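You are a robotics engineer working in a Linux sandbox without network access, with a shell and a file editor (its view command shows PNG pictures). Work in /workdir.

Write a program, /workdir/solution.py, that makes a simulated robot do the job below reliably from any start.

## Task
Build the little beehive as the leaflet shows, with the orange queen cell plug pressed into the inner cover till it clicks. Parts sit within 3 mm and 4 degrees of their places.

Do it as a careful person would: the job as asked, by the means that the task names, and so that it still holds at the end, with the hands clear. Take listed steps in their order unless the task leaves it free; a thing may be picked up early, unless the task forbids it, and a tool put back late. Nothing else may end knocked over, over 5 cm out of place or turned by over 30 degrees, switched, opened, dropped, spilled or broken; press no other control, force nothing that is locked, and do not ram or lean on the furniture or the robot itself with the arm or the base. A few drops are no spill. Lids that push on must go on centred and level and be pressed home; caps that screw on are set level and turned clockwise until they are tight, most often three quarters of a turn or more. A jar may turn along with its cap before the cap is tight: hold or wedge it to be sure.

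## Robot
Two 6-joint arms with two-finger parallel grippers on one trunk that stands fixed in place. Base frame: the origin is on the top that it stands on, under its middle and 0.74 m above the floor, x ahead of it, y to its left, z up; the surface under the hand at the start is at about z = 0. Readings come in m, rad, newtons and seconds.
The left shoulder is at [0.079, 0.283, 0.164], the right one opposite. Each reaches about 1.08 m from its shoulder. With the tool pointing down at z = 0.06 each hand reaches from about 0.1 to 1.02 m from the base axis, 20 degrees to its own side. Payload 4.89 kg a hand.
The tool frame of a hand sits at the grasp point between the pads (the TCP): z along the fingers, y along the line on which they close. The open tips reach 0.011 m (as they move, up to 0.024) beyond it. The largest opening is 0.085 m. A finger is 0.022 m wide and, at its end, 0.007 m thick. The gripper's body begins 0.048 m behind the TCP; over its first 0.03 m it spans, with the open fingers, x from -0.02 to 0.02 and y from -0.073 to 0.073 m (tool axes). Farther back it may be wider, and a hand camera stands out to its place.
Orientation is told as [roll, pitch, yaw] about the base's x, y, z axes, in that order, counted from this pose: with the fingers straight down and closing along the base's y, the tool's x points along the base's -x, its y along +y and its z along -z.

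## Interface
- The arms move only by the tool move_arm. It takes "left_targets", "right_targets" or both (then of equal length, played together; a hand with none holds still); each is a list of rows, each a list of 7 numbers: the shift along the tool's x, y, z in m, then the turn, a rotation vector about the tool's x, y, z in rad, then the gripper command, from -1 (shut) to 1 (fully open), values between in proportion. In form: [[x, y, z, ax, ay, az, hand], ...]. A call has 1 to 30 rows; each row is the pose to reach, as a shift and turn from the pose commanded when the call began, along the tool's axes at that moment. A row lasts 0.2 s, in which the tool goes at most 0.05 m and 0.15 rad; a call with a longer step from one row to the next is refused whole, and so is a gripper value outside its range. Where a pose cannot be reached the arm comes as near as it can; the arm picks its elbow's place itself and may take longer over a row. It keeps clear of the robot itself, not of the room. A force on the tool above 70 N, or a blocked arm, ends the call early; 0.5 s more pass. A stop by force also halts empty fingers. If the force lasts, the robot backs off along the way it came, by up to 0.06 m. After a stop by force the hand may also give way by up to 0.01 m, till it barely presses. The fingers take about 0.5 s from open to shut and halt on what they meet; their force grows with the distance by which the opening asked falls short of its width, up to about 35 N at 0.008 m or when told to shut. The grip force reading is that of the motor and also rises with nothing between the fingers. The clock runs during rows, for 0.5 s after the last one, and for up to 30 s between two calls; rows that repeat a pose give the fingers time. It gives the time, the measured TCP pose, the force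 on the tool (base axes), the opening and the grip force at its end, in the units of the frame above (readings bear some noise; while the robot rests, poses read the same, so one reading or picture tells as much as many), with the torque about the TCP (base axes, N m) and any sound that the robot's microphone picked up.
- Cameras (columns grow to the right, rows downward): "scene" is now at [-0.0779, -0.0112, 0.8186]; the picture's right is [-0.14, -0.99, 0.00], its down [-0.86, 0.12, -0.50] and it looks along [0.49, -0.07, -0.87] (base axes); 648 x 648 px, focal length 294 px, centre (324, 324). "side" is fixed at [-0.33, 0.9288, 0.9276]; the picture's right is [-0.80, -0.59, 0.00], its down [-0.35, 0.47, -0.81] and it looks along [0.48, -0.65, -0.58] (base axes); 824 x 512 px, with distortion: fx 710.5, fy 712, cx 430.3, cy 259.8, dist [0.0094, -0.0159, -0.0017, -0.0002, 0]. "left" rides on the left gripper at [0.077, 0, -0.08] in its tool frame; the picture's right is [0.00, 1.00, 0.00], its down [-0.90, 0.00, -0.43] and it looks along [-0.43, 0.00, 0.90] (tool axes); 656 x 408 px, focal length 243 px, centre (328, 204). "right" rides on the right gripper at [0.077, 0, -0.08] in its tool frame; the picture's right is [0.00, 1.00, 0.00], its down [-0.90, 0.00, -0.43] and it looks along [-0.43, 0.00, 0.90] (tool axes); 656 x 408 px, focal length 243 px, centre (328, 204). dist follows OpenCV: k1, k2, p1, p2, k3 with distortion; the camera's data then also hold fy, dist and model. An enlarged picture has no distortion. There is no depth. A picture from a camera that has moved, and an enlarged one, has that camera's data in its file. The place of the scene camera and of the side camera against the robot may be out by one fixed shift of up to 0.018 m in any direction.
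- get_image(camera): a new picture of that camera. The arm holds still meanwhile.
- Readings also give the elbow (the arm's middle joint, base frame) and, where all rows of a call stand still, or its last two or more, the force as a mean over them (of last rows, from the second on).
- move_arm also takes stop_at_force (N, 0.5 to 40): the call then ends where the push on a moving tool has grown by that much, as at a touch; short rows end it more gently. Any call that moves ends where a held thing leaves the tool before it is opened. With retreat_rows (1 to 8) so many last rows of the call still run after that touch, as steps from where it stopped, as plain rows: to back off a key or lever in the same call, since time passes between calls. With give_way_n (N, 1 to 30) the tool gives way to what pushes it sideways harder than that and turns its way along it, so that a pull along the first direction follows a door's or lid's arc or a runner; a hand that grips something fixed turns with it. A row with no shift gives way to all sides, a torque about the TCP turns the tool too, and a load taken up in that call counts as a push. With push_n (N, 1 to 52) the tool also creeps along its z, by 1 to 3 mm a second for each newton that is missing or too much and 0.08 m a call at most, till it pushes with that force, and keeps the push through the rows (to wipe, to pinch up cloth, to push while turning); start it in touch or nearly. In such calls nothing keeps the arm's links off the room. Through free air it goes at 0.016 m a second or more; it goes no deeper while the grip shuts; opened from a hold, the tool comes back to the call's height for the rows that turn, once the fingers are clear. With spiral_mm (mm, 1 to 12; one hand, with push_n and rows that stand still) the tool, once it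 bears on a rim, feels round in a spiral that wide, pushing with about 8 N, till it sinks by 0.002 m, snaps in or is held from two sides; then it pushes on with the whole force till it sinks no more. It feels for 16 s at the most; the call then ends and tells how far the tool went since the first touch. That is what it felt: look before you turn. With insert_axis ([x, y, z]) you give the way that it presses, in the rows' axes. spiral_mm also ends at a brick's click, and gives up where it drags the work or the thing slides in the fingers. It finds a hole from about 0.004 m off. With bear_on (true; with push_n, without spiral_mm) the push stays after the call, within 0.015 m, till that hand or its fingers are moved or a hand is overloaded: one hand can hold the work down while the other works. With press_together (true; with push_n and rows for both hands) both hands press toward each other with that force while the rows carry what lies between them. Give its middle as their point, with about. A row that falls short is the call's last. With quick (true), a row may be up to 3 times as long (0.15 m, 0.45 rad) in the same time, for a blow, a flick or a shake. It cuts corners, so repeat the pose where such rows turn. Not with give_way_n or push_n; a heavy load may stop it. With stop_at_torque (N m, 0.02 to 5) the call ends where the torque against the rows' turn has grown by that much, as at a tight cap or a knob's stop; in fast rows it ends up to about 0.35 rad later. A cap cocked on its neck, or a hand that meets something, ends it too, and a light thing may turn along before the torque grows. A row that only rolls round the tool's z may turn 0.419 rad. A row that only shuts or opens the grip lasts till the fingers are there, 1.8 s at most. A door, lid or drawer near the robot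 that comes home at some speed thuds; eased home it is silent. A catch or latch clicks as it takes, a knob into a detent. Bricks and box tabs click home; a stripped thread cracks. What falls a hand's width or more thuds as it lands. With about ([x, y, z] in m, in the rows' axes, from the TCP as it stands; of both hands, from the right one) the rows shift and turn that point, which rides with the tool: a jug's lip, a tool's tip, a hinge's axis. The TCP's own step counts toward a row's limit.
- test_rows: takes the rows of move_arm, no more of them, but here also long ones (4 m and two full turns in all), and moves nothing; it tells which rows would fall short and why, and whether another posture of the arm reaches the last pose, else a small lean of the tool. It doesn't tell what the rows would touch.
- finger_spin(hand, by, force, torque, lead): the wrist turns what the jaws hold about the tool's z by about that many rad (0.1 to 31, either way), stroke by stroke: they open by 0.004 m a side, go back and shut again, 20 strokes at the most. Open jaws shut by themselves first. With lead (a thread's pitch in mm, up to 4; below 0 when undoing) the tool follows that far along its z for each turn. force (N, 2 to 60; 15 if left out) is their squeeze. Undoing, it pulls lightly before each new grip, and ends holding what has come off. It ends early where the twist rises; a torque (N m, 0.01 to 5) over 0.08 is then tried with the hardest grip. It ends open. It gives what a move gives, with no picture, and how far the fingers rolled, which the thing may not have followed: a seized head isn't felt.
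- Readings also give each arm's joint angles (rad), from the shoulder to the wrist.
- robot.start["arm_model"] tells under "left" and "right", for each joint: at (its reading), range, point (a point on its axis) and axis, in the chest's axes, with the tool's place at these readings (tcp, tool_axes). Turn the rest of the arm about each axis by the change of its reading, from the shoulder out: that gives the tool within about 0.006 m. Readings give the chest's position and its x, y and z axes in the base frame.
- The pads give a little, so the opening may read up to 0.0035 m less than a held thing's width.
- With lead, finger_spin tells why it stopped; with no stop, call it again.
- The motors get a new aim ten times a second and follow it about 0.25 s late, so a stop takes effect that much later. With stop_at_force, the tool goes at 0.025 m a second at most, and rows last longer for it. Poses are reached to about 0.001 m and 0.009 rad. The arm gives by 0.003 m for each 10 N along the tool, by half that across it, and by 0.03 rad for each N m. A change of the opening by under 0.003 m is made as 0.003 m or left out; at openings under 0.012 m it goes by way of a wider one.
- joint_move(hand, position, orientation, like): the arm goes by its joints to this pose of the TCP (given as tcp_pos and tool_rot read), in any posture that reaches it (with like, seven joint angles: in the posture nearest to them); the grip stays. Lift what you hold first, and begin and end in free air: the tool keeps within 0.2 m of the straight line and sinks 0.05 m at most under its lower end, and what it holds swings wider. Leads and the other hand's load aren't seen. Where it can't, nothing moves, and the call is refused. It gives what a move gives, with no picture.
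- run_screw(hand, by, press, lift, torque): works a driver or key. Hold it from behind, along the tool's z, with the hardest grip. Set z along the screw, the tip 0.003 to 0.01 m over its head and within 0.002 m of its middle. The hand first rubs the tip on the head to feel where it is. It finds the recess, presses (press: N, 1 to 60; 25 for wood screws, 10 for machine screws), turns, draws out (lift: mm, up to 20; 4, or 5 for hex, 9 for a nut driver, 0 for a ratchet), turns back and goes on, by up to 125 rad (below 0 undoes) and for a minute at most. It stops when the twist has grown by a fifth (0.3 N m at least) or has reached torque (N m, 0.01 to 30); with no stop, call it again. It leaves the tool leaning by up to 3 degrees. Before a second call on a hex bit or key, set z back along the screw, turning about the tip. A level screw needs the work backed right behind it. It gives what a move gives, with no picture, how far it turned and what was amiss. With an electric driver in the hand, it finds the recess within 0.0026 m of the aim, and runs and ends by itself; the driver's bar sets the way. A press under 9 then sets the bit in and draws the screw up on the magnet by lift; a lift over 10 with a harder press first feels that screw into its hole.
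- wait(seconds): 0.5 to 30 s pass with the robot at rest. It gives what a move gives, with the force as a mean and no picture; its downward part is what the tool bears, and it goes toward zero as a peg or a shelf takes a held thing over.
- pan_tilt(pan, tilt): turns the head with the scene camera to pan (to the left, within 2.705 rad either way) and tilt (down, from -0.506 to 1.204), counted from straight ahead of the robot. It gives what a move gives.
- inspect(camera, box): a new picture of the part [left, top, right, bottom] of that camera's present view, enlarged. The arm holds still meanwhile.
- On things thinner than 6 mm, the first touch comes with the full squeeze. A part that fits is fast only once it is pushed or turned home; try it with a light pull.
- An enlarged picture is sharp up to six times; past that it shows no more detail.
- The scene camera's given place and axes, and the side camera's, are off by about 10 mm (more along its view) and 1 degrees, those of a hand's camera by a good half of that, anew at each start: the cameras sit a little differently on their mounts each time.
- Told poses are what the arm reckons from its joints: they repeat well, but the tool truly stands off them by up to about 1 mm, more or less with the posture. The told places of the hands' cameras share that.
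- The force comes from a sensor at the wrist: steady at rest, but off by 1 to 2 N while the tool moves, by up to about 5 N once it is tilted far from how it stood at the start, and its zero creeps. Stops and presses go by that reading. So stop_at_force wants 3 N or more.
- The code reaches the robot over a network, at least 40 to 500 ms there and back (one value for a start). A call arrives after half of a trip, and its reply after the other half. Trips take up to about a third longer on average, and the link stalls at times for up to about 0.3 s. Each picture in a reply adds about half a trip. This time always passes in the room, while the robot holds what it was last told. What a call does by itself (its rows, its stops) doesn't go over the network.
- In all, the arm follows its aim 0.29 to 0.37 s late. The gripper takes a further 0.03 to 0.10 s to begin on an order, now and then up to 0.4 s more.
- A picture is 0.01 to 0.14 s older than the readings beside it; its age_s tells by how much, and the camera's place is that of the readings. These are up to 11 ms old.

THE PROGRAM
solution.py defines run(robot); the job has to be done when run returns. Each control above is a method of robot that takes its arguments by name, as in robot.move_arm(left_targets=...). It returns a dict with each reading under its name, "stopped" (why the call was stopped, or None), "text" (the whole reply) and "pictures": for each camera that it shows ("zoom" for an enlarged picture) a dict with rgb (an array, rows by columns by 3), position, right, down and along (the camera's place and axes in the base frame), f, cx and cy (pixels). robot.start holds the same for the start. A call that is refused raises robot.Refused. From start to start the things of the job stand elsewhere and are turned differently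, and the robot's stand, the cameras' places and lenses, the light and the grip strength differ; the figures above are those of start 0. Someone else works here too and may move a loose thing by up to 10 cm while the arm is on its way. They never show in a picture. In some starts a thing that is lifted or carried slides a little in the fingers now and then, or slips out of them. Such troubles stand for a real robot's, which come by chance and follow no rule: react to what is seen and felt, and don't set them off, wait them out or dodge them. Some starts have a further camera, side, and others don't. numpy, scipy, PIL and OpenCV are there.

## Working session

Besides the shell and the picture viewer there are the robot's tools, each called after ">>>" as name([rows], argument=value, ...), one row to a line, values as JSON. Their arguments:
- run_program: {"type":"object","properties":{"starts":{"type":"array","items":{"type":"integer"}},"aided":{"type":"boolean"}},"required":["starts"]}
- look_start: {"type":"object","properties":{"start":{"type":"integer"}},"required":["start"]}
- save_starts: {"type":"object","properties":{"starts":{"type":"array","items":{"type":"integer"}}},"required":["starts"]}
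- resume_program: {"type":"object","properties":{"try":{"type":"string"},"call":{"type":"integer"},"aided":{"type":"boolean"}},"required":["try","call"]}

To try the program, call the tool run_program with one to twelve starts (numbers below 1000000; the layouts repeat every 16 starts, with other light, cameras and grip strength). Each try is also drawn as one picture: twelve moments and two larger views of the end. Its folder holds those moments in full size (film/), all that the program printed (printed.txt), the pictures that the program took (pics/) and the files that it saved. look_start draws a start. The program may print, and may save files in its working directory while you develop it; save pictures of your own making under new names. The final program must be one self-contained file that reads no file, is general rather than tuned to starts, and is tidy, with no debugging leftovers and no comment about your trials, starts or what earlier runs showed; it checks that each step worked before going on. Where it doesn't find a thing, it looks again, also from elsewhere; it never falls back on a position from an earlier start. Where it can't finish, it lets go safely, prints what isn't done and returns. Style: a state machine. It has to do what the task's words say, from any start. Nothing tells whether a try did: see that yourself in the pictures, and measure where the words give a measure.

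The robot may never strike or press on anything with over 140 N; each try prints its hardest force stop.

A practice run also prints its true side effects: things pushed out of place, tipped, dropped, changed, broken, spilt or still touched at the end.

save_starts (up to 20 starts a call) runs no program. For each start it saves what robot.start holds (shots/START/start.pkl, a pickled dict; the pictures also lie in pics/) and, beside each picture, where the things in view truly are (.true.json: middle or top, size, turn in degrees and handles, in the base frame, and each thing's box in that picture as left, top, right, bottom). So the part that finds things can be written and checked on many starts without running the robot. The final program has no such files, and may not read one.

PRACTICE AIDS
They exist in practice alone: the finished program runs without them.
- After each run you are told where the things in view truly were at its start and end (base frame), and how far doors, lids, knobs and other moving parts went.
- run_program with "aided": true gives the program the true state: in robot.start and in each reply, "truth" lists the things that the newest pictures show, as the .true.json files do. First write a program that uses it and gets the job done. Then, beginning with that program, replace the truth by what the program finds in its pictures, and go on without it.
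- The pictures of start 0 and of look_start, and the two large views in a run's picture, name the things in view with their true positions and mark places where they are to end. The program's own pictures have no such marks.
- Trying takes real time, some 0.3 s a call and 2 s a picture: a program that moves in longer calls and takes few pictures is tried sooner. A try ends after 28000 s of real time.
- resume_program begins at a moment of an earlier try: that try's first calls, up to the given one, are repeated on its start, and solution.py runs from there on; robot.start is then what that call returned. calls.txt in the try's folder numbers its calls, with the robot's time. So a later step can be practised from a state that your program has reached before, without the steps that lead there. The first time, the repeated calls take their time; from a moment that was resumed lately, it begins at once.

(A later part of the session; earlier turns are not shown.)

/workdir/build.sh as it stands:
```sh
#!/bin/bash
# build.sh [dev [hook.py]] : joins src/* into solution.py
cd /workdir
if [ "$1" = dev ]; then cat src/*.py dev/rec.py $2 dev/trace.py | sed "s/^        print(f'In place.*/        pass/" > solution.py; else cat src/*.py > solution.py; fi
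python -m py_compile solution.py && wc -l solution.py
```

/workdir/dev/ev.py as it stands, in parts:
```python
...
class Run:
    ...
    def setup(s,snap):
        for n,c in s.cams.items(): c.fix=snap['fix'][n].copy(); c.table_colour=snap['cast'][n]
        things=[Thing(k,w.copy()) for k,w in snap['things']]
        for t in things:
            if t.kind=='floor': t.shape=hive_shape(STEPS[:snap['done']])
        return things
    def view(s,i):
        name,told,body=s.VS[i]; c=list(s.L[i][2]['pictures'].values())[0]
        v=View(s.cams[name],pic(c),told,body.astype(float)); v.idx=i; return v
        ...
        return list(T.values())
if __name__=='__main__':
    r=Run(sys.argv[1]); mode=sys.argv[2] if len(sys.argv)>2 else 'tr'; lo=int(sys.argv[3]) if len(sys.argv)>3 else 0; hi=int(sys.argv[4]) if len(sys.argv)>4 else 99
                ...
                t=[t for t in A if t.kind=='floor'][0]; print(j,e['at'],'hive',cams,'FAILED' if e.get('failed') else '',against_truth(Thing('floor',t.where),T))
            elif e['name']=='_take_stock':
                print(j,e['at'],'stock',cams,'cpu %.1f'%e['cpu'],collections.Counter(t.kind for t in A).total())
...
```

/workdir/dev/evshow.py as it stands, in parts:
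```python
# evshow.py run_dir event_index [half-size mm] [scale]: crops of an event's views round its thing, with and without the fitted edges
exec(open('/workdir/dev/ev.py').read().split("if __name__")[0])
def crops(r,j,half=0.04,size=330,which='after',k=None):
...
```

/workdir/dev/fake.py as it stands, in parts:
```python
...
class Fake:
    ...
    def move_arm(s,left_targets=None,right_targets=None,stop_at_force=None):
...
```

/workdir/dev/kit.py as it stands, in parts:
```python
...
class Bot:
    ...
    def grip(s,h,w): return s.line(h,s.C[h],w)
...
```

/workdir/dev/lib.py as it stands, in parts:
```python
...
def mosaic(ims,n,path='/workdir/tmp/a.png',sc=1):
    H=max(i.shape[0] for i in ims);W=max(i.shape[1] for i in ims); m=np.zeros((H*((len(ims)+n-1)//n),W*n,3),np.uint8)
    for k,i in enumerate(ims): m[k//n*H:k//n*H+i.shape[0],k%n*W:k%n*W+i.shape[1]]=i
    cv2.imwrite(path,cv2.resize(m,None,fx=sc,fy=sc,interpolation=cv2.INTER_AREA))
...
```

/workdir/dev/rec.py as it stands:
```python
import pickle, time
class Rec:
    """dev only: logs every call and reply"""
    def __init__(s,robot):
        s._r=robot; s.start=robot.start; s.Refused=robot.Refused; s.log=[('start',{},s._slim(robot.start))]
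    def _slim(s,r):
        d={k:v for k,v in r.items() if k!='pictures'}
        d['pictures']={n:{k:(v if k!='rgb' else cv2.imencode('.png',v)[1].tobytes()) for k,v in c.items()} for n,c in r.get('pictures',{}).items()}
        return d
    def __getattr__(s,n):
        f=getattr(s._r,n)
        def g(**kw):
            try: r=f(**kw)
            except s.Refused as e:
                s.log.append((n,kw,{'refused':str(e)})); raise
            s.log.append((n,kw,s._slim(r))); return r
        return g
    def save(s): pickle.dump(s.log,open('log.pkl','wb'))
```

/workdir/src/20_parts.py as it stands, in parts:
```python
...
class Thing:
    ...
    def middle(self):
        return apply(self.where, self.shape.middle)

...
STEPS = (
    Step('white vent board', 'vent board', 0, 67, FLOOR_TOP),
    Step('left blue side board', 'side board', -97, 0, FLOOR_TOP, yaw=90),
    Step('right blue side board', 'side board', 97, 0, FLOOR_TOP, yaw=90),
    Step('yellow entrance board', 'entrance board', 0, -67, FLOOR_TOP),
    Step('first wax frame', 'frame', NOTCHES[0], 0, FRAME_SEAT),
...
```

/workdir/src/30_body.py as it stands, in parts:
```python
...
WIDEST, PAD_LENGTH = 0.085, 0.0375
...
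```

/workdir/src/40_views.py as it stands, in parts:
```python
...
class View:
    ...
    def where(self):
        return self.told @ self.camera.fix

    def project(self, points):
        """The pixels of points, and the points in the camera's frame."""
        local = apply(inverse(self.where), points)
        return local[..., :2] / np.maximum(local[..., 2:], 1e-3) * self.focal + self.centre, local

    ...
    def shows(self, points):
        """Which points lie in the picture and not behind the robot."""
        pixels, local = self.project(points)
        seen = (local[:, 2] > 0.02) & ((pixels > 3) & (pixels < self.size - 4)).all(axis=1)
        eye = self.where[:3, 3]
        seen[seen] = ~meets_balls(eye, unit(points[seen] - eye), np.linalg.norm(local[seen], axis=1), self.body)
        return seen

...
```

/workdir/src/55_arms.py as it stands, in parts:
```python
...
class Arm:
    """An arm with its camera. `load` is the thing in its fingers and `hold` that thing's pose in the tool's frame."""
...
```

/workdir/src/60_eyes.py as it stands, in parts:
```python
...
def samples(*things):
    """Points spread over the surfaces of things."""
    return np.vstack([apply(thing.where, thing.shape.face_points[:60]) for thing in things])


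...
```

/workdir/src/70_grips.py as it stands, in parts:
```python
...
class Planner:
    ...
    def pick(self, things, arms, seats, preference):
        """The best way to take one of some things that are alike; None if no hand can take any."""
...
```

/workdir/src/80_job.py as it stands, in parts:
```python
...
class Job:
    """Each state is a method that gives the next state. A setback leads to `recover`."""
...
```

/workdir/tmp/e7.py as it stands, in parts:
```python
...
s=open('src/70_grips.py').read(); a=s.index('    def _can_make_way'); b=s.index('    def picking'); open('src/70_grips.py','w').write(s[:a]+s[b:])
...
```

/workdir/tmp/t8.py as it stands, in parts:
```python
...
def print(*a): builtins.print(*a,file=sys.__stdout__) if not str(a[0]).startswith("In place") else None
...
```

View /workdir/tmp/a.png

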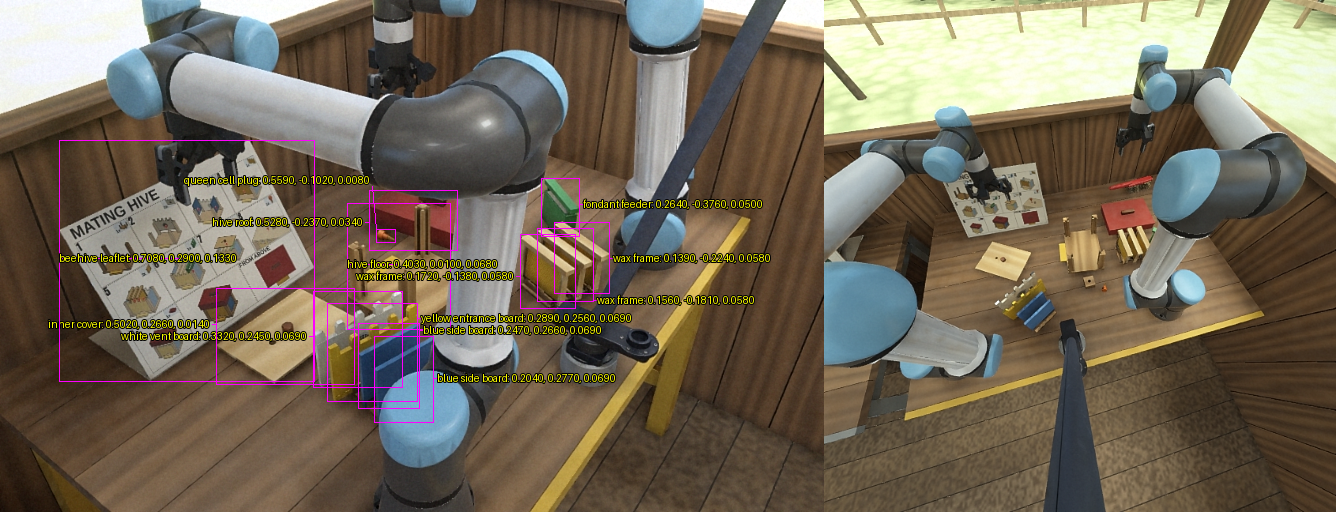

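```bash
cd /workdir; cat > tmp/hook_blue.py <<'E'


def dev_hook(job):
    """dev only: lets a blue board fall on purpose till no hand can take it, then stops"""
    rng=np.random.default_rng(int(abs(job.robot.start['left_tcp_pos'][0]*1e4)+abs(job.robot.start['right_tcp_pos'][1]*1e7)))
    K=int(rng.integers(1,3)); left=[4]
    def draw(): return ('lift',int(rng.integers(7,11))) if rng.random()<0.4 else ('carry',int(rng.integers(3,9)))
    todo={K:draw()}
    phase=[None]
    for n in('lift','carry','align','offer','recover'):
        def g(s,f=getattr(Job,n),n=n):
            phase[0]=n
            try: return f(s)
            finally: phase[0]=None
        setattr(Job,n,g)
    choose=Job.choose
    def choose2(s):
        if s.done>K: return None
        if s.done==K and not todo:
            things=[t for t in s.room.things if t.kind=='side board']
            bad=[t for t in things if s.planner.pick([t],s.arms.values(),s.seats,lambda t:0) is None]
            print('call',len(s.robot.log)-1,[(np.round(t.middle,3).tolist(),round(math.degrees(math.asin(min(1,abs(t.where[2,1]))))),t in bad) for t in things])
            left[0]-=1
            if bad or not left[0]: return None
            todo[K]=draw(); s.setbacks=0
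        return choose(s)
    Job.choose=choose2
    send=Arm._send
    def send2(s,rows,**guard):
        if s.load and job.done in todo and (todo[job.done][0]==phase[0] or phase[0]=='carry') and len(rows)>2:
            k=min(todo.pop(job.done)[1],len(rows)); rows=[[*map(float,r),-1] for r in rows[:k]]
            wide=min(1,(s.grip.width+0.006)/(WIDEST/2)-1)
            rows+=[rows[-1][:6]+[wide]]*4
            s.robot.move_arm(**{s.hand+'_targets':rows})
            rows=np.zeros((2,6))
        return send(s,rows,**guard)
    Arm._send=send2
E
./build.sh dev tmp/hook_blue.py
```

```text
2215 solution.py
```

>>> run_program(starts=[164,165,166,167,168,169,170,171,172,173,174,175], aided=true)

```text
start 164: the program ran to its end; ended at 400 s after 203 calls; force stops 0; side effects: none; picture: runs/018_start164/film.png
truly, at the start (base frame, m): hive floor middle [0.406, 0.01, 0.068], turned -85.0 degrees; blue side board middle [0.148, 0.231, 0.069], turned -75.0 degrees; blue side board middle [0.19, 0.243, 0.069], turned -75.0 degrees; yellow entrance board middle [0.226, 0.253, 0.069], turned -75.0 degrees; white vent board middle [0.267, 0.265, 0.069], turned -75.0 degrees; wax frame middle [0.311, -0.166, 0.058], turned -113.0 degrees; wax frame middle [0.294, -0.209, 0.058], turned -113.0 degrees; wax frame middle [0.276, -0.251, 0.058], turned -113.0 degrees; fondant feeder middle [0.285, -0.445, 0.05], turned -167.0 degrees; inner cover middle [0.412, 0.324, 0.014], turned -82.0 degrees; hive roof middle [0.569, -0.273, 0.034], turned -101.0 degrees; queen cell plug middle [0.189, 0.083, 0.008], turned -149.0 degrees; board rack middle [0.204, 0.246, 0.013], turned -75.0 degrees; hand brush middle [0.74, -0.42, 0.039], turned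 -82.0 degrees; cell block middle [0.226, -0.03, 0.017], turned -90.0 degrees; beehive leaflet middle [0.71, 0.346, 0.133], turned -94.0 degrees
truly, at the end (base frame, m): hive floor middle [0.406, 0.01, 0.068], turned -85.0 degrees; blue side board middle [0.413, 0.107, 0.075], turned 5.0 degrees; blue side board middle [0.339, -0.009, 0.074], turned 8.0 degrees; yellow entrance board middle [0.216, 0.251, 0.069], turned -75.0 degrees; white vent board middle [0.488, 0.017, 0.075], turned -85.0 degrees; wax frame middle [0.311, -0.166, 0.058], turned -113.0 degrees; wax frame middle [0.294, -0.209, 0.058], turned -113.0 degrees; wax frame middle [0.276, -0.251, 0.058], turned -113.0 degrees; fondant feeder middle [0.285, -0.445, 0.05], turned -167.0 degrees; inner cover middle [0.412, 0.324, 0.014], turned -82.0 degrees; hive roof middle [0.569, -0.273, 0.034], turned -101.0 degrees; queen cell plug middle [0.188, 0.084, 0.008], turned 171.0 degrees; frame rack middle [0.294, -0.209, 0.011], turned -113.0 degrees; cell block middle [0.226, -0.03, 0.017], turned -90.0 degrees
Setback: the side board has slipped out of the left hand
call 133 [([0.274, 0.175, 0.055], 29, False)]
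Setback: the side board has slipped out of the left hand
call 156 [([0.33, 0.063, 0.073], 5, False)]
Setback: the side board has slipped out of the left hand
call 179 [([0.338, -0.009, 0.072], 1, False)]
Setback: the side board has slipped out of the right hand
call 203 [([0.339, -0.008, 0.072], 0, False)]
calls 203 cpu 51

start 165: the program ran to its end; ended at 316 s after 162 calls; force stops 0; side effects: none; picture: runs/018_start165/film.png
truly, at the start (base frame, m): hive floor middle [0.401, 0.017, 0.068], turned 97.0 degrees; blue side board middle [0.167, 0.237, 0.069], turned -67.0 degrees; blue side board middle [0.2, 0.251, 0.069], turned -67.0 degrees; yellow entrance board middle [0.241, 0.268, 0.069], turned -67.0 degrees; white vent board middle [0.281, 0.286, 0.069], turned -67.0 degrees; wax frame middle [0.213, -0.191, 0.058], turned -86.0 degrees; wax frame middle [0.216, -0.237, 0.058], turned -86.0 degrees; wax frame middle [0.219, -0.283, 0.058], turned -86.0 degrees; fondant feeder middle [0.349, -0.402, 0.05], turned -64.0 degrees; inner cover middle [0.455, 0.283, 0.014], turned -103.0 degrees; hive roof middle [0.554, -0.281, 0.034], turned -79.0 degrees; queen cell plug middle [0.117, 0.059, 0.008], turned 30.0 degrees; board rack middle [0.221, 0.26, 0.013], turned -67.0 degrees; cell block middle [0.226, -0.03, 0.017], turned -90.0 degrees; hand brush middle [0.74, -0.42, 0.039], turned -82.0 degrees; frame rack middle [0.216, -0.237, 0.011], turned -86.0 degrees
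truly, at the end (base frame, m): hive floor middle [0.401, 0.017, 0.068], turned 97.0 degrees; blue side board middle [0.376, 0.192, 0.017], turned 169.0 degrees; blue side board middle [0.398, -0.081, 0.075], turned 7.0 degrees; yellow entrance board middle [0.248, 0.272, 0.069], turned -67.0 degrees; white vent board middle [0.319, 0.007, 0.075], turned -83.0 degrees; wax frame middle [0.213, -0.191, 0.058], turned -86.0 degrees; wax frame middle [0.216, -0.237, 0.058], turned -86.0 degrees; wax frame middle [0.219, -0.283, 0.058], turned -86.0 degrees; fondant feeder middle [0.349, -0.402, 0.05], turned -64.0 degrees; inner cover middle [0.455, 0.283, 0.014], turned -103.0 degrees; hive roof middle [0.554, -0.281, 0.034], turned -79.0 degrees; queen cell plug middle [0.117, 0.059, 0.008], turned 30.0 degrees; board rack middle [0.221, 0.26, 0.013], turned -67.0 degrees; cell block middle [0.226, -0.03, 0.017], turned -90.0 degrees; beehive leaflet middle [0.706, 0.251, 0.133], turned -91.0 degrees
Setback: the side board has slipped out of the left hand
call 137 [([0.34, 0.114, 0.073], 8, False)]
Setback: the side board has slipped out of the left hand
call 162 [([0.375, 0.192, 0.018], 89, True)]
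calls 162 cpu 46

start 166: the program ran to its end; ended at 310 s after 182 calls; force stops 0; side effects: hive side was dropped, not set down; picture: runs/018_start166/film.png
truly, at the start (base frame, m): hive floor middle [0.444, -0.094, 0.068], turned 114.0 degrees; blue side board middle [0.203, 0.198, 0.069], turned -92.0 degrees; blue side board middle [0.247, 0.197, 0.069], turned -92.0 degrees; yellow entrance board middle [0.291, 0.195, 0.069], turned -92.0 degrees; white vent board middle [0.335, 0.193, 0.069], turned -92.0 degrees; wax frame middle [0.284, -0.282, 0.058], turned -84.0 degrees; wax frame middle [0.289, -0.328, 0.058], turned -84.0 degrees; wax frame middle [0.293, -0.374, 0.058], turned -84.0 degrees; fondant feeder middle [0.314, -0.519, 0.05], turned 61.0 degrees; inner cover middle [0.487, 0.229, 0.014], turned -97.0 degrees; hive roof middle [0.553, -0.492, 0.034], turned -97.0 degrees; queen cell plug middle [0.165, -0.253, 0.008], turned -111.0 degrees; beehive leaflet middle [0.703, 0.174, 0.133], turned -91.0 degrees; frame rack middle [0.289, -0.328, 0.011], turned -84.0 degrees; cell block middle [0.226, -0.13, 0.017], turned -90.0 degrees; board rack middle [0.269, 0.196, 0.013], turned -92.0 degrees
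truly, at the end (base frame, m): hive floor middle [0.444, -0.094, 0.068], turned 114.0 degrees; blue side board middle [0.203, 0.198, 0.069], turned -92.0 degrees; blue side board middle [0.385, -0.077, 0.075], turned 123.0 degrees; yellow entrance board middle [0.283, 0.195, 0.069], turned -92.0 degrees; white vent board middle [0.37, -0.128, 0.075], turned -66.0 degrees; wax frame middle [0.284, -0.282, 0.058], turned -84.0 degrees; wax frame middle [0.289, -0.328, 0.058], turned -84.0 degrees; wax frame middle [0.293, -0.374, 0.058], turned -84.0 degrees; fondant feeder middle [0.314, -0.519, 0.05], turned 61.0 degrees; inner cover middle [0.487, 0.229, 0.014], turned -97.0 degrees; hive roof middle [0.553, -0.492, 0.034], turned -97.0 degrees; queen cell plug middle [0.165, -0.253, 0.008], turned -111.0 degrees; frame rack middle [0.289, -0.328, 0.011], turned -84.0 degrees; board rack middle [0.269, 0.196, 0.013], turned -92.0 degrees; cell block middle [0.226, -0.13, 0.017], turned -90.0 degrees; beehive leaflet middle [0.703, 0.174, 0.133], turned -91.0 degrees
Setback: the side board has slipped out of the left hand
call 109 [([0.204, 0.198, 0.069], 0, False), ([0.248, 0.196, 0.069], 0, False)]
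Setback: the side board has slipped out of the left hand
call 135 [([0.204, 0.198, 0.068], 0, False), ([0.38, -0.047, 0.074], 0, False)]
Setback: the side board has slipped out of the right hand
call 159 [([0.204, 0.198, 0.069], 0, False), ([0.393, -0.063, 0.074], 0, False)]
Setback: the side board has slipped out of the right hand
call 182 [([0.204, 0.198, 0.069], 0, False), ([0.385, -0.077, 0.074], 11, False)]
calls 182 cpu 48

start 167: the program ran to its end; ended at 271 s after 160 calls; force stops 0; side effects: none; picture: runs/018_start167/film.png
truly, at the start (base frame, m): hive floor middle [0.438, -0.132, 0.068], turned -92.0 degrees; blue side board middle [0.193, 0.097, 0.069], turned -91.0 degrees; blue side board middle [0.237, 0.096, 0.069], turned -91.0 degrees; yellow entrance board middle [0.281, 0.095, 0.069], turned -91.0 degrees; white vent board middle [0.325, 0.094, 0.069], turned -91.0 degrees; wax frame middle [0.308, -0.312, 0.058], turned -117.0 degrees; wax frame middle [0.287, -0.353, 0.058], turned -117.0 degrees; wax frame middle [0.267, -0.394, 0.058], turned -117.0 degrees; fondant feeder middle [0.178, -0.535, 0.05], turned -18.0 degrees; inner cover middle [0.468, 0.191, 0.014], turned -91.0 degrees; hive roof middle [0.491, -0.468, 0.034], turned 87.0 degrees; queen cell plug middle [0.229, -0.209, 0.008], turned 157.0 degrees; hand brush middle [0.74, -0.52, 0.039], turned -82.0 degrees; beehive leaflet middle [0.693, 0.216, 0.133], turned -92.0 degrees; board rack middle [0.259, 0.095, 0.013], turned -91.0 degrees; frame rack middle [0.287, -0.353, 0.011], turned -117.0 degrees
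truly, at the end (base frame, m): hive floor middle [0.438, -0.132, 0.068], turned -92.0 degrees; blue side board middle [0.399, -0.122, 0.018], turned -23.0 degrees; blue side board middle [0.456, -0.035, 0.075], turned -2.0 degrees; yellow entrance board middle [0.281, 0.095, 0.069], turned -91.0 degrees; white vent board middle [0.519, -0.134, 0.075], turned -92.0 degrees; wax frame middle [0.308, -0.312, 0.058], turned -117.0 degrees; wax frame middle [0.287, -0.353, 0.058], turned -117.0 degrees; wax frame middle [0.267, -0.394, 0.058], turned -117.0 degrees; fondant feeder middle [0.178, -0.535, 0.05], turned -18.0 degrees; inner cover middle [0.468, 0.191, 0.014], turned -91.0 degrees; hive roof middle [0.491, -0.468, 0.034], turned 87.0 degrees; queen cell plug middle [0.229, -0.209, 0.008], turned 157.0 degrees; frame rack middle [0.287, -0.353, 0.011], turned -117.0 degrees; board rack middle [0.259, 0.095, 0.013], turned -91.0 degrees; cell block middle [0.226, -0.13, 0.017], turned -90.0 degrees
Setback: the side board has slipped out of the left hand
call 135 [([0.372, -0.171, 0.071], 23, False)]
Setback: the side board has slipped out of the right hand
call 160 [([0.4, -0.122, 0.018], 90, True)]
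calls 160 cpu 45

start 168: the program ran to its end; ended at 451 s after 289 calls; force stops 0; side effects: none; picture: runs/018_start168/film.png
truly, at the start (base frame, m): hive floor middle [0.421, -0.133, 0.068], turned -91.0 degrees; blue side board middle [0.136, 0.041, 0.069], turned -78.0 degrees; blue side board middle [0.179, 0.05, 0.069], turned -78.0 degrees; yellow entrance board middle [0.222, 0.059, 0.069], turned -78.0 degrees; white vent board middle [0.265, 0.068, 0.069], turned -78.0 degrees; wax frame middle [0.292, -0.389, 0.058], turned -112.0 degrees; wax frame middle [0.276, -0.432, 0.058], turned -112.0 degrees; wax frame middle [0.259, -0.474, 0.058], turned -112.0 degrees; fondant feeder middle [0.127, -0.563, 0.05], turned -106.0 degrees; inner cover middle [0.436, 0.157, 0.014], turned -93.0 degrees; hive roof middle [0.522, -0.402, 0.034], turned 8.0 degrees; queen cell plug middle [0.288, -0.294, 0.008], turned 103.0 degrees; hand brush middle [0.74, -0.57, 0.039], turned -82.0 degrees; beehive leaflet middle [0.713, 0.114, 0.133], turned -89.0 degrees; board rack middle [0.201, 0.054, 0.013], turned -78.0 degrees
truly, at the end (base frame, m): hive floor middle [0.421, -0.133, 0.068], turned -91.0 degrees; blue side board middle [0.23, -0.13, 0.029], turned -45.0 degrees; blue side board middle [0.438, -0.036, 0.075], turned -1.0 degrees; yellow entrance board middle [0.224, 0.059, 0.069], turned -78.0 degrees; white vent board middle [0.504, -0.135, 0.075], turned -91.0 degrees; wax frame middle [0.292, -0.389, 0.058], turned -112.0 degrees; wax frame middle [0.276, -0.432, 0.058], turned -112.0 degrees; wax frame middle [0.259, -0.474, 0.058], turned -112.0 degrees; fondant feeder middle [0.127, -0.563, 0.05], turned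 -106.0 degrees; inner cover middle [0.436, 0.157, 0.014], turned -93.0 degrees; hive roof middle [0.522, -0.402, 0.034], turned 8.0 degrees; queen cell plug middle [0.288, -0.294, 0.008], turned 103.0 degrees
Setback: the vent board has slipped out of the left hand
Setback: the side board has slipped out of the left hand
call 155 [([0.143, 0.039, 0.069], 4, False)]
Setback: the side board has slipped out of the left hand
call 178 [([0.134, 0.061, 0.069], 0, False)]
Setback: the side board has slipped out of the left hand
call 204 [([0.231, -0.13, 0.027], 55, False)]
Setback: no hand can take the right blue side board as it lies
Setback: no hand can take the right blue side board as it lies
Setback: no hand can take the right blue side board as it lies
Setback: no hand can take the right blue side board as it lies
Setback: no hand can take the right blue side board as it lies
Setback: no hand can take the right blue side board as it lies
Setback: no hand can take the right blue side board as it lies
Setback: no hand can take the right blue side board as it lies
Not done: right blue side board, yellow entrance board, first wax frame, second wax frame, third wax frame, fondant feeder, inner cover, queen cell plug, roof
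calls 289 cpu 79

start 169: the program ran to its end; ended at 280 s after 140 calls; force stops 0; side effects: none; picture: runs/018_start169/film.png
truly, at the start (base frame, m): hive floor middle [0.414, -0.035, 0.068], turned -178.0 degrees; blue side board middle [0.178, 0.187, 0.069], turned -58.0 degrees; blue side board middle [0.216, 0.21, 0.069], turned -58.0 degrees; yellow entrance board middle [0.253, 0.233, 0.069], turned -58.0 degrees; white vent board middle [0.29, 0.256, 0.069], turned -58.0 degrees; wax frame middle [0.208, -0.145, 0.019], turned 87.0 degrees; wax frame middle [0.205, -0.17, 0.04], turned 87.0 degrees; wax frame middle [0.256, -0.245, 0.041], turned -81.0 degrees; fondant feeder middle [0.253, -0.416, 0.05], turned 106.0 degrees; inner cover middle [0.475, 0.313, 0.014], turned -98.0 degrees; hive roof middle [0.548, -0.346, 0.034], turned -64.0 degrees; queen cell plug middle [0.136, 0.018, 0.008], turned -174.0 degrees; beehive leaflet middle [0.687, 0.3, 0.133], turned -90.0 degrees; board rack middle [0.234, 0.221, 0.013], turned -58.0 degrees; hand brush middle [0.74, -0.42, 0.039], turned -82.0 degrees
truly, at the end (base frame, m): hive floor middle [0.414, -0.035, 0.068], turned -178.0 degrees; blue side board middle [0.249, -0.038, 0.038], turned 20.0 degrees; blue side board middle [0.511, -0.048, 0.075], turned -89.0 degrees; yellow entrance board middle [0.253, 0.233, 0.069], turned -58.0 degrees; white vent board middle [0.416, -0.117, 0.075], turned 2.0 degrees; wax frame middle [0.208, -0.145, 0.019], turned 87.0 degrees; wax frame middle [0.205, -0.17, 0.04], turned 87.0 degrees; wax frame middle [0.256, -0.244, 0.041], turned -81.0 degrees; fondant feeder middle [0.253, -0.416, 0.05], turned 106.0 degrees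; inner cover middle [0.475, 0.313, 0.014], turned -98.0 degrees; hive roof middle [0.548, -0.346, 0.034], turned -64.0 degrees; queen cell plug middle [0.136, 0.018, 0.008], turned -174.0 degrees; board rack middle [0.234, 0.221, 0.013], turned -58.0 degrees; beehive leaflet middle [0.687, 0.3, 0.133], turned -90.0 degrees; cell block middle [0.225, -0.031, 0.017], turned -90.0 degrees
Setback: the side board has slipped out of the left hand
call 140 [([0.248, -0.038, 0.038], 75, True)]
calls 140 cpu 60

start 170: the program ran to its end; ended at 380 s after 185 calls; force stops 0; side effects: none; picture: runs/018_start170/film.png
truly, at the start (base frame, m): hive floor middle [0.403, -0.132, 0.068], turned 173.0 degrees; blue side board middle [0.122, 0.094, 0.069], turned -58.0 degrees; blue side board middle [0.16, 0.117, 0.069], turned -58.0 degrees; yellow entrance board middle [0.197, 0.14, 0.069], turned -58.0 degrees; white vent board middle [0.235, 0.163, 0.069], turned -58.0 degrees; wax frame middle [0.336, -0.323, 0.058], turned -92.0 degrees; wax frame middle [0.335, -0.369, 0.058], turned -92.0 degrees; wax frame middle [0.334, -0.415, 0.058], turned -92.0 degrees; fondant feeder middle [0.332, -0.533, 0.05], turned -42.0 degrees; inner cover middle [0.44, 0.238, 0.014], turned -122.0 degrees; hive roof middle [0.54, -0.425, 0.034], turned 87.0 degrees; queen cell plug middle [0.192, -0.192, 0.008], turned -26.0 degrees; beehive leaflet middle [0.717, 0.199, 0.133], turned -92.0 degrees; hand brush middle [0.74, -0.52, 0.039], turned -82.0 degrees
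truly, at the end (base frame, m): hive floor middle [0.403, -0.132, 0.068], turned 173.0 degrees; blue side board middle [0.241, -0.148, 0.038], turned -41.0 degrees; blue side board middle [0.496, -0.159, 0.075], turned -97.0 degrees; yellow entrance board middle [0.197, 0.14, 0.069], turned -58.0 degrees; white vent board middle [0.393, -0.214, 0.075], turned -7.0 degrees; wax frame middle [0.336, -0.323, 0.058], turned -92.0 degrees; wax frame middle [0.335, -0.369, 0.058], turned -92.0 degrees; wax frame middle [0.334, -0.415, 0.058], turned -92.0 degrees; fondant feeder middle [0.332, -0.533, 0.05], turned -42.0 degrees; inner cover middle [0.44, 0.238, 0.014], turned -122.0 degrees; hive roof middle [0.54, -0.425, 0.034], turned 87.0 degrees; queen cell plug middle [0.192, -0.192, 0.008], turned -26.0 degrees; frame rack middle [0.335, -0.369, 0.011], turned -92.0 degrees; board rack middle [0.178, 0.128, 0.013], turned -58.0 degrees; cell block middle [0.224, -0.131, 0.017], turned -91.0 degrees
Setback: the side board has slipped out of the left hand
call 133 [([0.287, -0.093, 0.061], 7, False)]
Setback: the side board has slipped out of the right hand
call 158 [([0.289, -0.078, 0.061], 6, False)]
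Setback: the side board has slipped out of the right hand
call 185 [([0.241, -0.149, 0.04], 89, True)]
calls 185 cpu 52

start 171: the program ran to its end; ended at 354 s after 187 calls; force stops 0; side effects: hive side was dropped, not set down; hive side was dropped, not set down; picture: runs/018_start171/film.png
truly, at the start (base frame, m): hive floor middle [0.426, -0.196, 0.068], turned -78.0 degrees; blue side board middle [0.206, 0.097, 0.069], turned -106.0 degrees; blue side board middle [0.249, 0.085, 0.069], turned -106.0 degrees; yellow entrance board middle [0.291, 0.073, 0.069], turned -106.0 degrees; white vent board middle [0.333, 0.06, 0.069], turned -106.0 degrees; wax frame middle [0.303, -0.432, 0.058], turned -125.0 degrees; wax frame middle [0.277, -0.47, 0.058], turned -125.0 degrees; wax frame middle [0.251, -0.507, 0.058], turned -125.0 degrees; fondant feeder middle [0.2, -0.634, 0.05], turned -101.0 degrees; inner cover middle [0.484, 0.105, 0.014], turned -99.0 degrees; hive roof middle [0.529, -0.518, 0.034], turned -118.0 degrees; queen cell plug middle [0.243, -0.321, 0.008], turned 92.0 degrees; beehive leaflet middle [0.709, -0.053, 0.133], turned -87.0 degrees; hand brush middle [0.74, -0.62, 0.039], turned -82.0 degrees; frame rack middle [0.277, -0.47, 0.011], turned -125.0 degrees
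truly, at the end (base frame, m): hive floor middle [0.426, -0.196, 0.068], turned -78.0 degrees; blue side board middle [0.206, 0.096, 0.069], turned -107.0 degrees; blue side board middle [0.266, -0.032, 0.058], turned -46.0 degrees; yellow entrance board middle [0.283, 0.075, 0.069], turned -107.0 degrees; white vent board middle [0.506, -0.18, 0.075], turned -78.0 degrees; wax frame middle [0.303, -0.432, 0.058], turned -125.0 degrees; wax frame middle [0.277, -0.47, 0.058], turned -125.0 degrees; wax frame middle [0.251, -0.507, 0.058], turned -125.0 degrees; fondant feeder middle [0.2, -0.634, 0.05], turned -101.0 degrees; inner cover middle [0.484, 0.105, 0.014], turned -99.0 degrees; hive roof middle [0.529, -0.518, 0.034], turned -118.0 degrees; queen cell plug middle [0.243, -0.321, 0.008], turned 92.0 degrees; board rack middle [0.269, 0.079, 0.013], turned -107.0 degrees; frame rack middle [0.277, -0.47, 0.011], turned -125.0 degrees; cell block middle [0.226, -0.23, 0.017], turned -90.0 degrees
Setback: the side board has slipped out of the left hand
call 110 [([0.208, 0.097, 0.067], 1, False), ([0.252, 0.091, 0.067], 0, False)]
Setback: the side board has slipped out of the left hand
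call 135 [([0.208, 0.097, 0.067], 1, False), ([0.237, 0.069, 0.067], 9, False)]
Setback: the side board has slipped out of the left hand
call 161 [([0.208, 0.098, 0.068], 1, False), ([0.26, -0.032, 0.07], 19, False)]
Setback: the side board has slipped out of the left hand
call 187 [([0.26, -0.032, 0.069], 19, False), ([0.207, 0.096, 0.068], 0, False)]
calls 187 cpu 52

start 172: the program ran to its end; ended at 303 s after 179 calls; force stops 0; side effects: none; picture: runs/018_start172/film.png
truly, at the start (base frame, m): hive floor middle [0.371, -0.127, 0.068], turned -81.0 degrees; blue side board middle [0.146, 0.084, 0.069], turned -53.0 degrees; blue side board middle [0.181, 0.111, 0.069], turned -53.0 degrees; yellow entrance board middle [0.216, 0.137, 0.069], turned -53.0 degrees; white vent board middle [0.251, 0.164, 0.069], turned -53.0 degrees; wax frame middle [0.244, -0.301, 0.058], turned -96.0 degrees; wax frame middle [0.239, -0.347, 0.058], turned -96.0 degrees; wax frame middle [0.234, -0.392, 0.058], turned -96.0 degrees; fondant feeder middle [0.175, -0.566, 0.05], turned 115.0 degrees; inner cover middle [0.429, 0.224, 0.014], turned 93.0 degrees; hive roof middle [0.449, -0.538, 0.034], turned 177.0 degrees; queen cell plug middle [0.053, -0.199, 0.008], turned -95.0 degrees; beehive leaflet middle [0.648, 0.039, 0.133], turned -89.0 degrees; hand brush middle [0.69, -0.57, 0.039], turned -82.0 degrees; frame rack middle [0.239, -0.347, 0.011], turned -96.0 degrees
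truly, at the end (base frame, m): hive floor middle [0.371, -0.128, 0.068], turned -81.0 degrees; blue side board middle [0.139, 0.08, 0.069], turned -53.0 degrees; blue side board middle [0.226, 0.025, 0.069], turned -87.0 degrees; yellow entrance board middle [0.215, 0.14, 0.069], turned -53.0 degrees; white vent board middle [0.453, -0.115, 0.075], turned -81.0 degrees; wax frame middle [0.244, -0.301, 0.058], turned -96.0 degrees; wax frame middle [0.239, -0.347, 0.058], turned -96.0 degrees; wax frame middle [0.234, -0.392, 0.058], turned -96.0 degrees; fondant feeder middle [0.175, -0.566, 0.05], turned 115.0 degrees; inner cover middle [0.429, 0.224, 0.014], turned 93.0 degrees; hive roof middle [0.449, -0.538, 0.034], turned 177.0 degrees; queen cell plug middle [0.053, -0.199, 0.008], turned -95.0 degrees; board rack middle [0.199, 0.124, 0.013], turned -53.0 degrees; frame rack middle [0.239, -0.347, 0.011], turned -96.0 degrees; cell block middle [0.176, -0.18, 0.017], turned -90.0 degrees; beehive leaflet middle [0.648, 0.039, 0.133], turned -89.0 degrees
Setback: the side board has slipped out of the left hand
call 107 [([0.146, 0.085, 0.069], 0, False), ([0.182, 0.11, 0.069], 1, False)]
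Setback: the side board has slipped out of the left hand
call 130 [([0.146, 0.085, 0.069], 0, False), ([0.182, 0.111, 0.069], 0, False)]
Setback: the side board has slipped out of the left hand
call 155 [([0.146, 0.085, 0.069], 0, False), ([0.183, 0.109, 0.069], 0, False)]
Setback: the side board has slipped out of the left hand
call 179 [([0.225, 0.026, 0.068], 19, False), ([0.139, 0.08, 0.069], 9, False)]
calls 179 cpu 47

start 173: the program ran to its end; ended at 334 s after 172 calls; force stops 0; side effects: hive side was dropped, not set down; hive side was dropped, not set down; picture: runs/018_start173/film.png
truly, at the start (base frame, m): hive floor middle [0.42, 0.015, 0.068], turned -101.0 degrees; blue side board middle [0.138, 0.259, 0.069], turned -77.0 degrees; blue side board middle [0.18, 0.269, 0.069], turned -77.0 degrees; yellow entrance board middle [0.221, 0.279, 0.069], turned -77.0 degrees; white vent board middle [0.259, 0.287, 0.069], turned -77.0 degrees; wax frame middle [0.201, -0.131, 0.058], turned -83.0 degrees; wax frame middle [0.206, -0.177, 0.058], turned -83.0 degrees; wax frame middle [0.212, -0.223, 0.058], turned -83.0 degrees; fondant feeder middle [0.247, -0.437, 0.05], turned -166.0 degrees; inner cover middle [0.438, 0.288, 0.014], turned -81.0 degrees; hive roof middle [0.438, -0.272, 0.034], turned -78.0 degrees; hand brush middle [0.69, -0.42, 0.039], turned -82.0 degrees; beehive leaflet middle [0.656, 0.279, 0.133], turned -90.0 degrees; board rack middle [0.194, 0.272, 0.013], turned -77.0 degrees
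truly, at the end (base frame, m): hive floor middle [0.42, 0.015, 0.068], turned -101.0 degrees; blue side board middle [0.282, 0.218, 0.053], turned -83.0 degrees; blue side board middle [0.253, 0.213, 0.07], turned -137.0 degrees; yellow entrance board middle [0.208, 0.275, 0.069], turned -77.0 degrees; white vent board middle [0.5, 0.001, 0.075], turned -101.0 degrees; wax frame middle [0.201, -0.131, 0.058], turned -83.0 degrees; wax frame middle [0.206, -0.177, 0.058], turned -83.0 degrees; wax frame middle [0.212, -0.223, 0.058], turned -83.0 degrees; fondant feeder middle [0.247, -0.437, 0.05], turned -166.0 degrees; inner cover middle [0.437, 0.288, 0.014], turned -80.0 degrees; hive roof middle [0.438, -0.272, 0.034], turned -78.0 degrees; queen cell plug middle [0.15, -0.301, 0.008], turned -110.0 degrees; frame rack middle [0.206, -0.177, 0.011], turned -83.0 degrees; cell block middle [0.176, -0.03, 0.017], turned -90.0 degrees
Setback: the side board has slipped out of the left hand
call 105 [([0.138, 0.259, 0.069], 8, False), ([0.255, 0.217, 0.069], 19, False)]
Setback: the side board has slipped out of the left hand
call 127 [([0.254, 0.217, 0.069], 20, False), ([0.137, 0.258, 0.069], 8, False)]
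Setback: the side board has slipped out of the left hand
call 149 [([0.254, 0.216, 0.068], 22, False), ([0.277, 0.147, 0.061], 24, False)]
Setback: the side board has slipped out of the left hand
call 172 [([0.252, 0.215, 0.069], 22, False), ([0.281, 0.218, 0.054], 35, True)]
calls 172 cpu 50

start 174: the program ran to its end; ended at 240 s after 136 calls; force stops 0; side effects: none; picture: runs/018_start174/film.png
truly, at the start (base frame, m): hive floor middle [0.45, -0.002, 0.068], turned -162.0 degrees; blue side board middle [0.122, 0.156, 0.069], turned -110.0 degrees; blue side board middle [0.164, 0.141, 0.069], turned -110.0 degrees; yellow entrance board middle [0.205, 0.126, 0.069], turned -110.0 degrees; white vent board middle [0.246, 0.111, 0.069], turned -110.0 degrees; wax frame middle [0.323, -0.201, 0.058], turned -106.0 degrees; wax frame middle [0.31, -0.245, 0.058], turned -106.0 degrees; wax frame middle [0.298, -0.289, 0.058], turned -106.0 degrees; fondant feeder middle [0.279, -0.493, 0.05], turned -12.0 degrees; inner cover middle [0.479, 0.279, 0.014], turned -86.0 degrees; hive roof middle [0.549, -0.323, 0.034], turned -109.0 degrees; queen cell plug middle [0.149, -0.2, 0.008], turned -173.0 degrees; beehive leaflet middle [0.721, 0.271, 0.133], turned -91.0 degrees; frame rack middle [0.31, -0.245, 0.011], turned -106.0 degrees
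truly, at the end (base frame, m): hive floor middle [0.45, -0.002, 0.068], turned -162.0 degrees; blue side board middle [0.305, 0.062, 0.061], turned -91.0 degrees; blue side board middle [0.274, -0.073, 0.028], turned 98.0 degrees; yellow entrance board middle [0.198, 0.129, 0.069], turned -110.0 degrees; white vent board middle [0.475, -0.08, 0.075], turned 18.0 degrees; wax frame middle [0.323, -0.201, 0.058], turned -106.0 degrees; wax frame middle [0.31, -0.245, 0.058], turned -106.0 degrees; wax frame middle [0.298, -0.289, 0.058], turned -106.0 degrees; fondant feeder middle [0.279, -0.493, 0.05], turned -12.0 degrees; inner cover middle [0.479, 0.279, 0.014], turned -86.0 degrees; hive roof middle [0.549, -0.323, 0.034], turned -109.0 degrees; queen cell plug middle [0.149, -0.2, 0.008], turned -173.0 degrees
Setback: the side board has slipped out of the left hand
call 113 [([0.122, 0.156, 0.071], 0, False), ([0.274, -0.073, 0.028], 67, False)]
Setback: the side board has slipped out of the left hand
call 136 [([0.274, -0.073, 0.028], 67, True), ([0.305, 0.061, 0.062], 0, False)]
calls 136 cpu 42

start 175: the program ran to its end; ended at 325 s after 179 calls; force stops 0; side effects: hive side was dropped, not set down; picture: runs/018_start175/film.png
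truly, at the start (base frame, m): hive floor middle [0.457, -0.106, 0.068], turned 104.0 degrees; blue side board middle [0.187, 0.16, 0.069], turned -74.0 degrees; blue side board middle [0.229, 0.173, 0.069], turned -74.0 degrees; yellow entrance board middle [0.272, 0.185, 0.069], turned -74.0 degrees; white vent board middle [0.314, 0.198, 0.069], turned -74.0 degrees; wax frame middle [0.305, -0.314, 0.058], turned -98.0 degrees; wax frame middle [0.298, -0.36, 0.058], turned -98.0 degrees; wax frame middle [0.292, -0.405, 0.058], turned -98.0 degrees; fondant feeder middle [0.204, -0.57, 0.05], turned 61.0 degrees; inner cover middle [0.485, 0.247, 0.014], turned 96.0 degrees; hive roof middle [0.533, -0.494, 0.034], turned -176.0 degrees; queen cell plug middle [0.119, -0.201, 0.008], turned -101.0 degrees; beehive leaflet middle [0.725, 0.162, 0.133], turned -90.0 degrees; frame rack middle [0.298, -0.36, 0.011], turned -98.0 degrees; board rack middle [0.25, 0.179, 0.013], turned -74.0 degrees; cell block middle [0.226, -0.13, 0.017], turned -90.0 degrees
truly, at the end (base frame, m): hive floor middle [0.457, -0.106, 0.068], turned 104.0 degrees; blue side board middle [0.187, 0.16, 0.069], turned -74.0 degrees; blue side board middle [0.506, -0.073, 0.018], turned -69.0 degrees; yellow entrance board middle [0.272, 0.185, 0.069], turned -74.0 degrees; white vent board middle [0.376, -0.126, 0.075], turned -76.0 degrees; wax frame middle [0.305, -0.314, 0.058], turned -98.0 degrees; wax frame middle [0.298, -0.36, 0.058], turned -98.0 degrees; wax frame middle [0.292, -0.405, 0.058], turned -98.0 degrees; fondant feeder middle [0.204, -0.57, 0.05], turned 61.0 degrees; inner cover middle [0.485, 0.247, 0.014], turned 96.0 degrees; hive roof middle [0.533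, -0.494, 0.034], turned -176.0 degrees; queen cell plug middle [0.119, -0.201, 0.008], turned -101.0 degrees; frame rack middle [0.298, -0.36, 0.011], turned -98.0 degrees; board rack middle [0.25, 0.179, 0.013], turned -74.0 degrees; cell block middle [0.226, -0.13, 0.017], turned -90.0 degrees
Setback: the side board has slipped out of the left hand
call 106 [([0.187, 0.16, 0.068], 0, False), ([0.23, 0.172, 0.068], 0, False)]
Setback: the side board has slipped out of the left hand
call 131 [([0.187, 0.16, 0.068], 0, False), ([0.228, 0.178, 0.068], 0, False)]
Setback: the side board has slipped out of the left hand
call 155 [([0.187, 0.16, 0.068], 0, False), ([0.35, 0.046, 0.061], 0, False)]
Setback: the side board has slipped out of the left hand
call 179 [([0.187, 0.161, 0.067], 0, False), ([0.507, -0.073, 0.017], 89, True)]
calls 179 cpu 48
```

```bash
cd /workdir; cat dev/evshow.py; cat > tmp/show2.py <<'E'
exec(open('/workdir/dev/ev.py').read().split("if __name__")[0])
ims=[]
for p in sys.argv[1:]:
    r=Run('runs/'+p); e=[e for e in r.EV if e['name']=='_take_stock'][-1]; A=r.setup(e['after'])
    k=STEPS[e['after']['done']].kind
    t=min([t for t in A if t.kind==k],key=lambda t:abs(t.where[2,2])+t.middle[2]*5)
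    V=[r.view(i) for i in e['views']]
    V=sorted(V,key=lambda v:-v.shows(samples(t)).mean()*v.focal/np.linalg.norm(v.where[:3,3]-t.middle))[:2]
    for v in V:
        u,l=v.project(t.middle[None]); h=int(0.16*v.focal/l[0,2]); sc=330/(2*h)
        im=draw(v,[t],sc); c=(u[0]*sc).astype(int); im=np.pad(im,((330,330),(330,330),(0,0)))[c[1]+165:c[1]+495,c[0]+165:c[0]+495].copy()
        cv2.putText(im,p[-3:],(5,20),0,0.7,(255,255,255),2); ims.append(im)
mosaic(ims,4)
E
python tmp/show2.py 018_start165 018_start167 018_start168 018_start169 018_start170 018_start173 018_start174 018_start175
```

```text
# evshow.py run_dir event_index [half-size mm] [scale]: crops of an event's views round its thing, with and without the fitted edges
exec(open('/workdir/dev/ev.py').read().split("if __name__")[0])
def crops(r,j,half=0.04,size=330,which='after',k=None):
    e=r.EV[j]; A=r.setup(e['before' if e.get('failed') else which]); t=A[e['k'] if k is None else k]; ims=[[],[]]
    for i in e['views'][-4:]:
        v=r.view(i); px,loc=v.project(t.middle); h=half*v.focal/loc[2]; sc=size/(2*h)
        M=np.array([[sc,0,-(px[0]-h)*sc],[0,sc,-(px[1]-h)*sc]])
        im=cv2.warpAffine(v.rgb,M,(size,size),flags=cv2.INTER_CUBIC); ims[0].append(im[:,:,::-1].copy())
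        for o in A:
            if np.linalg.norm(o.middle-t.middle)>0.25 or o.kind in RACKS: continue
            E=Edges(v,o.shape,o.where,[x for x in A if x is not o],0.002,3000)
            for u in E.pixels@M[:,:2].T+M[:,2]: cv2.circle(im,(int(round(u[0]*16)),int(round(u[1]*16))),12,(0,255,0) if o is t else (0,200,255),-1,cv2.LINE_AA,4)
        ims[1].append(im[:,:,::-1])
    return ims
if __name__=='__main__':
    r=Run(sys.argv[1]); half=float(sys.argv[3])*MM if len(sys.argv)>3 else 0.04
    ims=crops(r,int(sys.argv[2]),half,int(sys.argv[4]) if len(sys.argv)>4 else 330); mosaic(ims[0]+ims[1],len(ims[0]))
```

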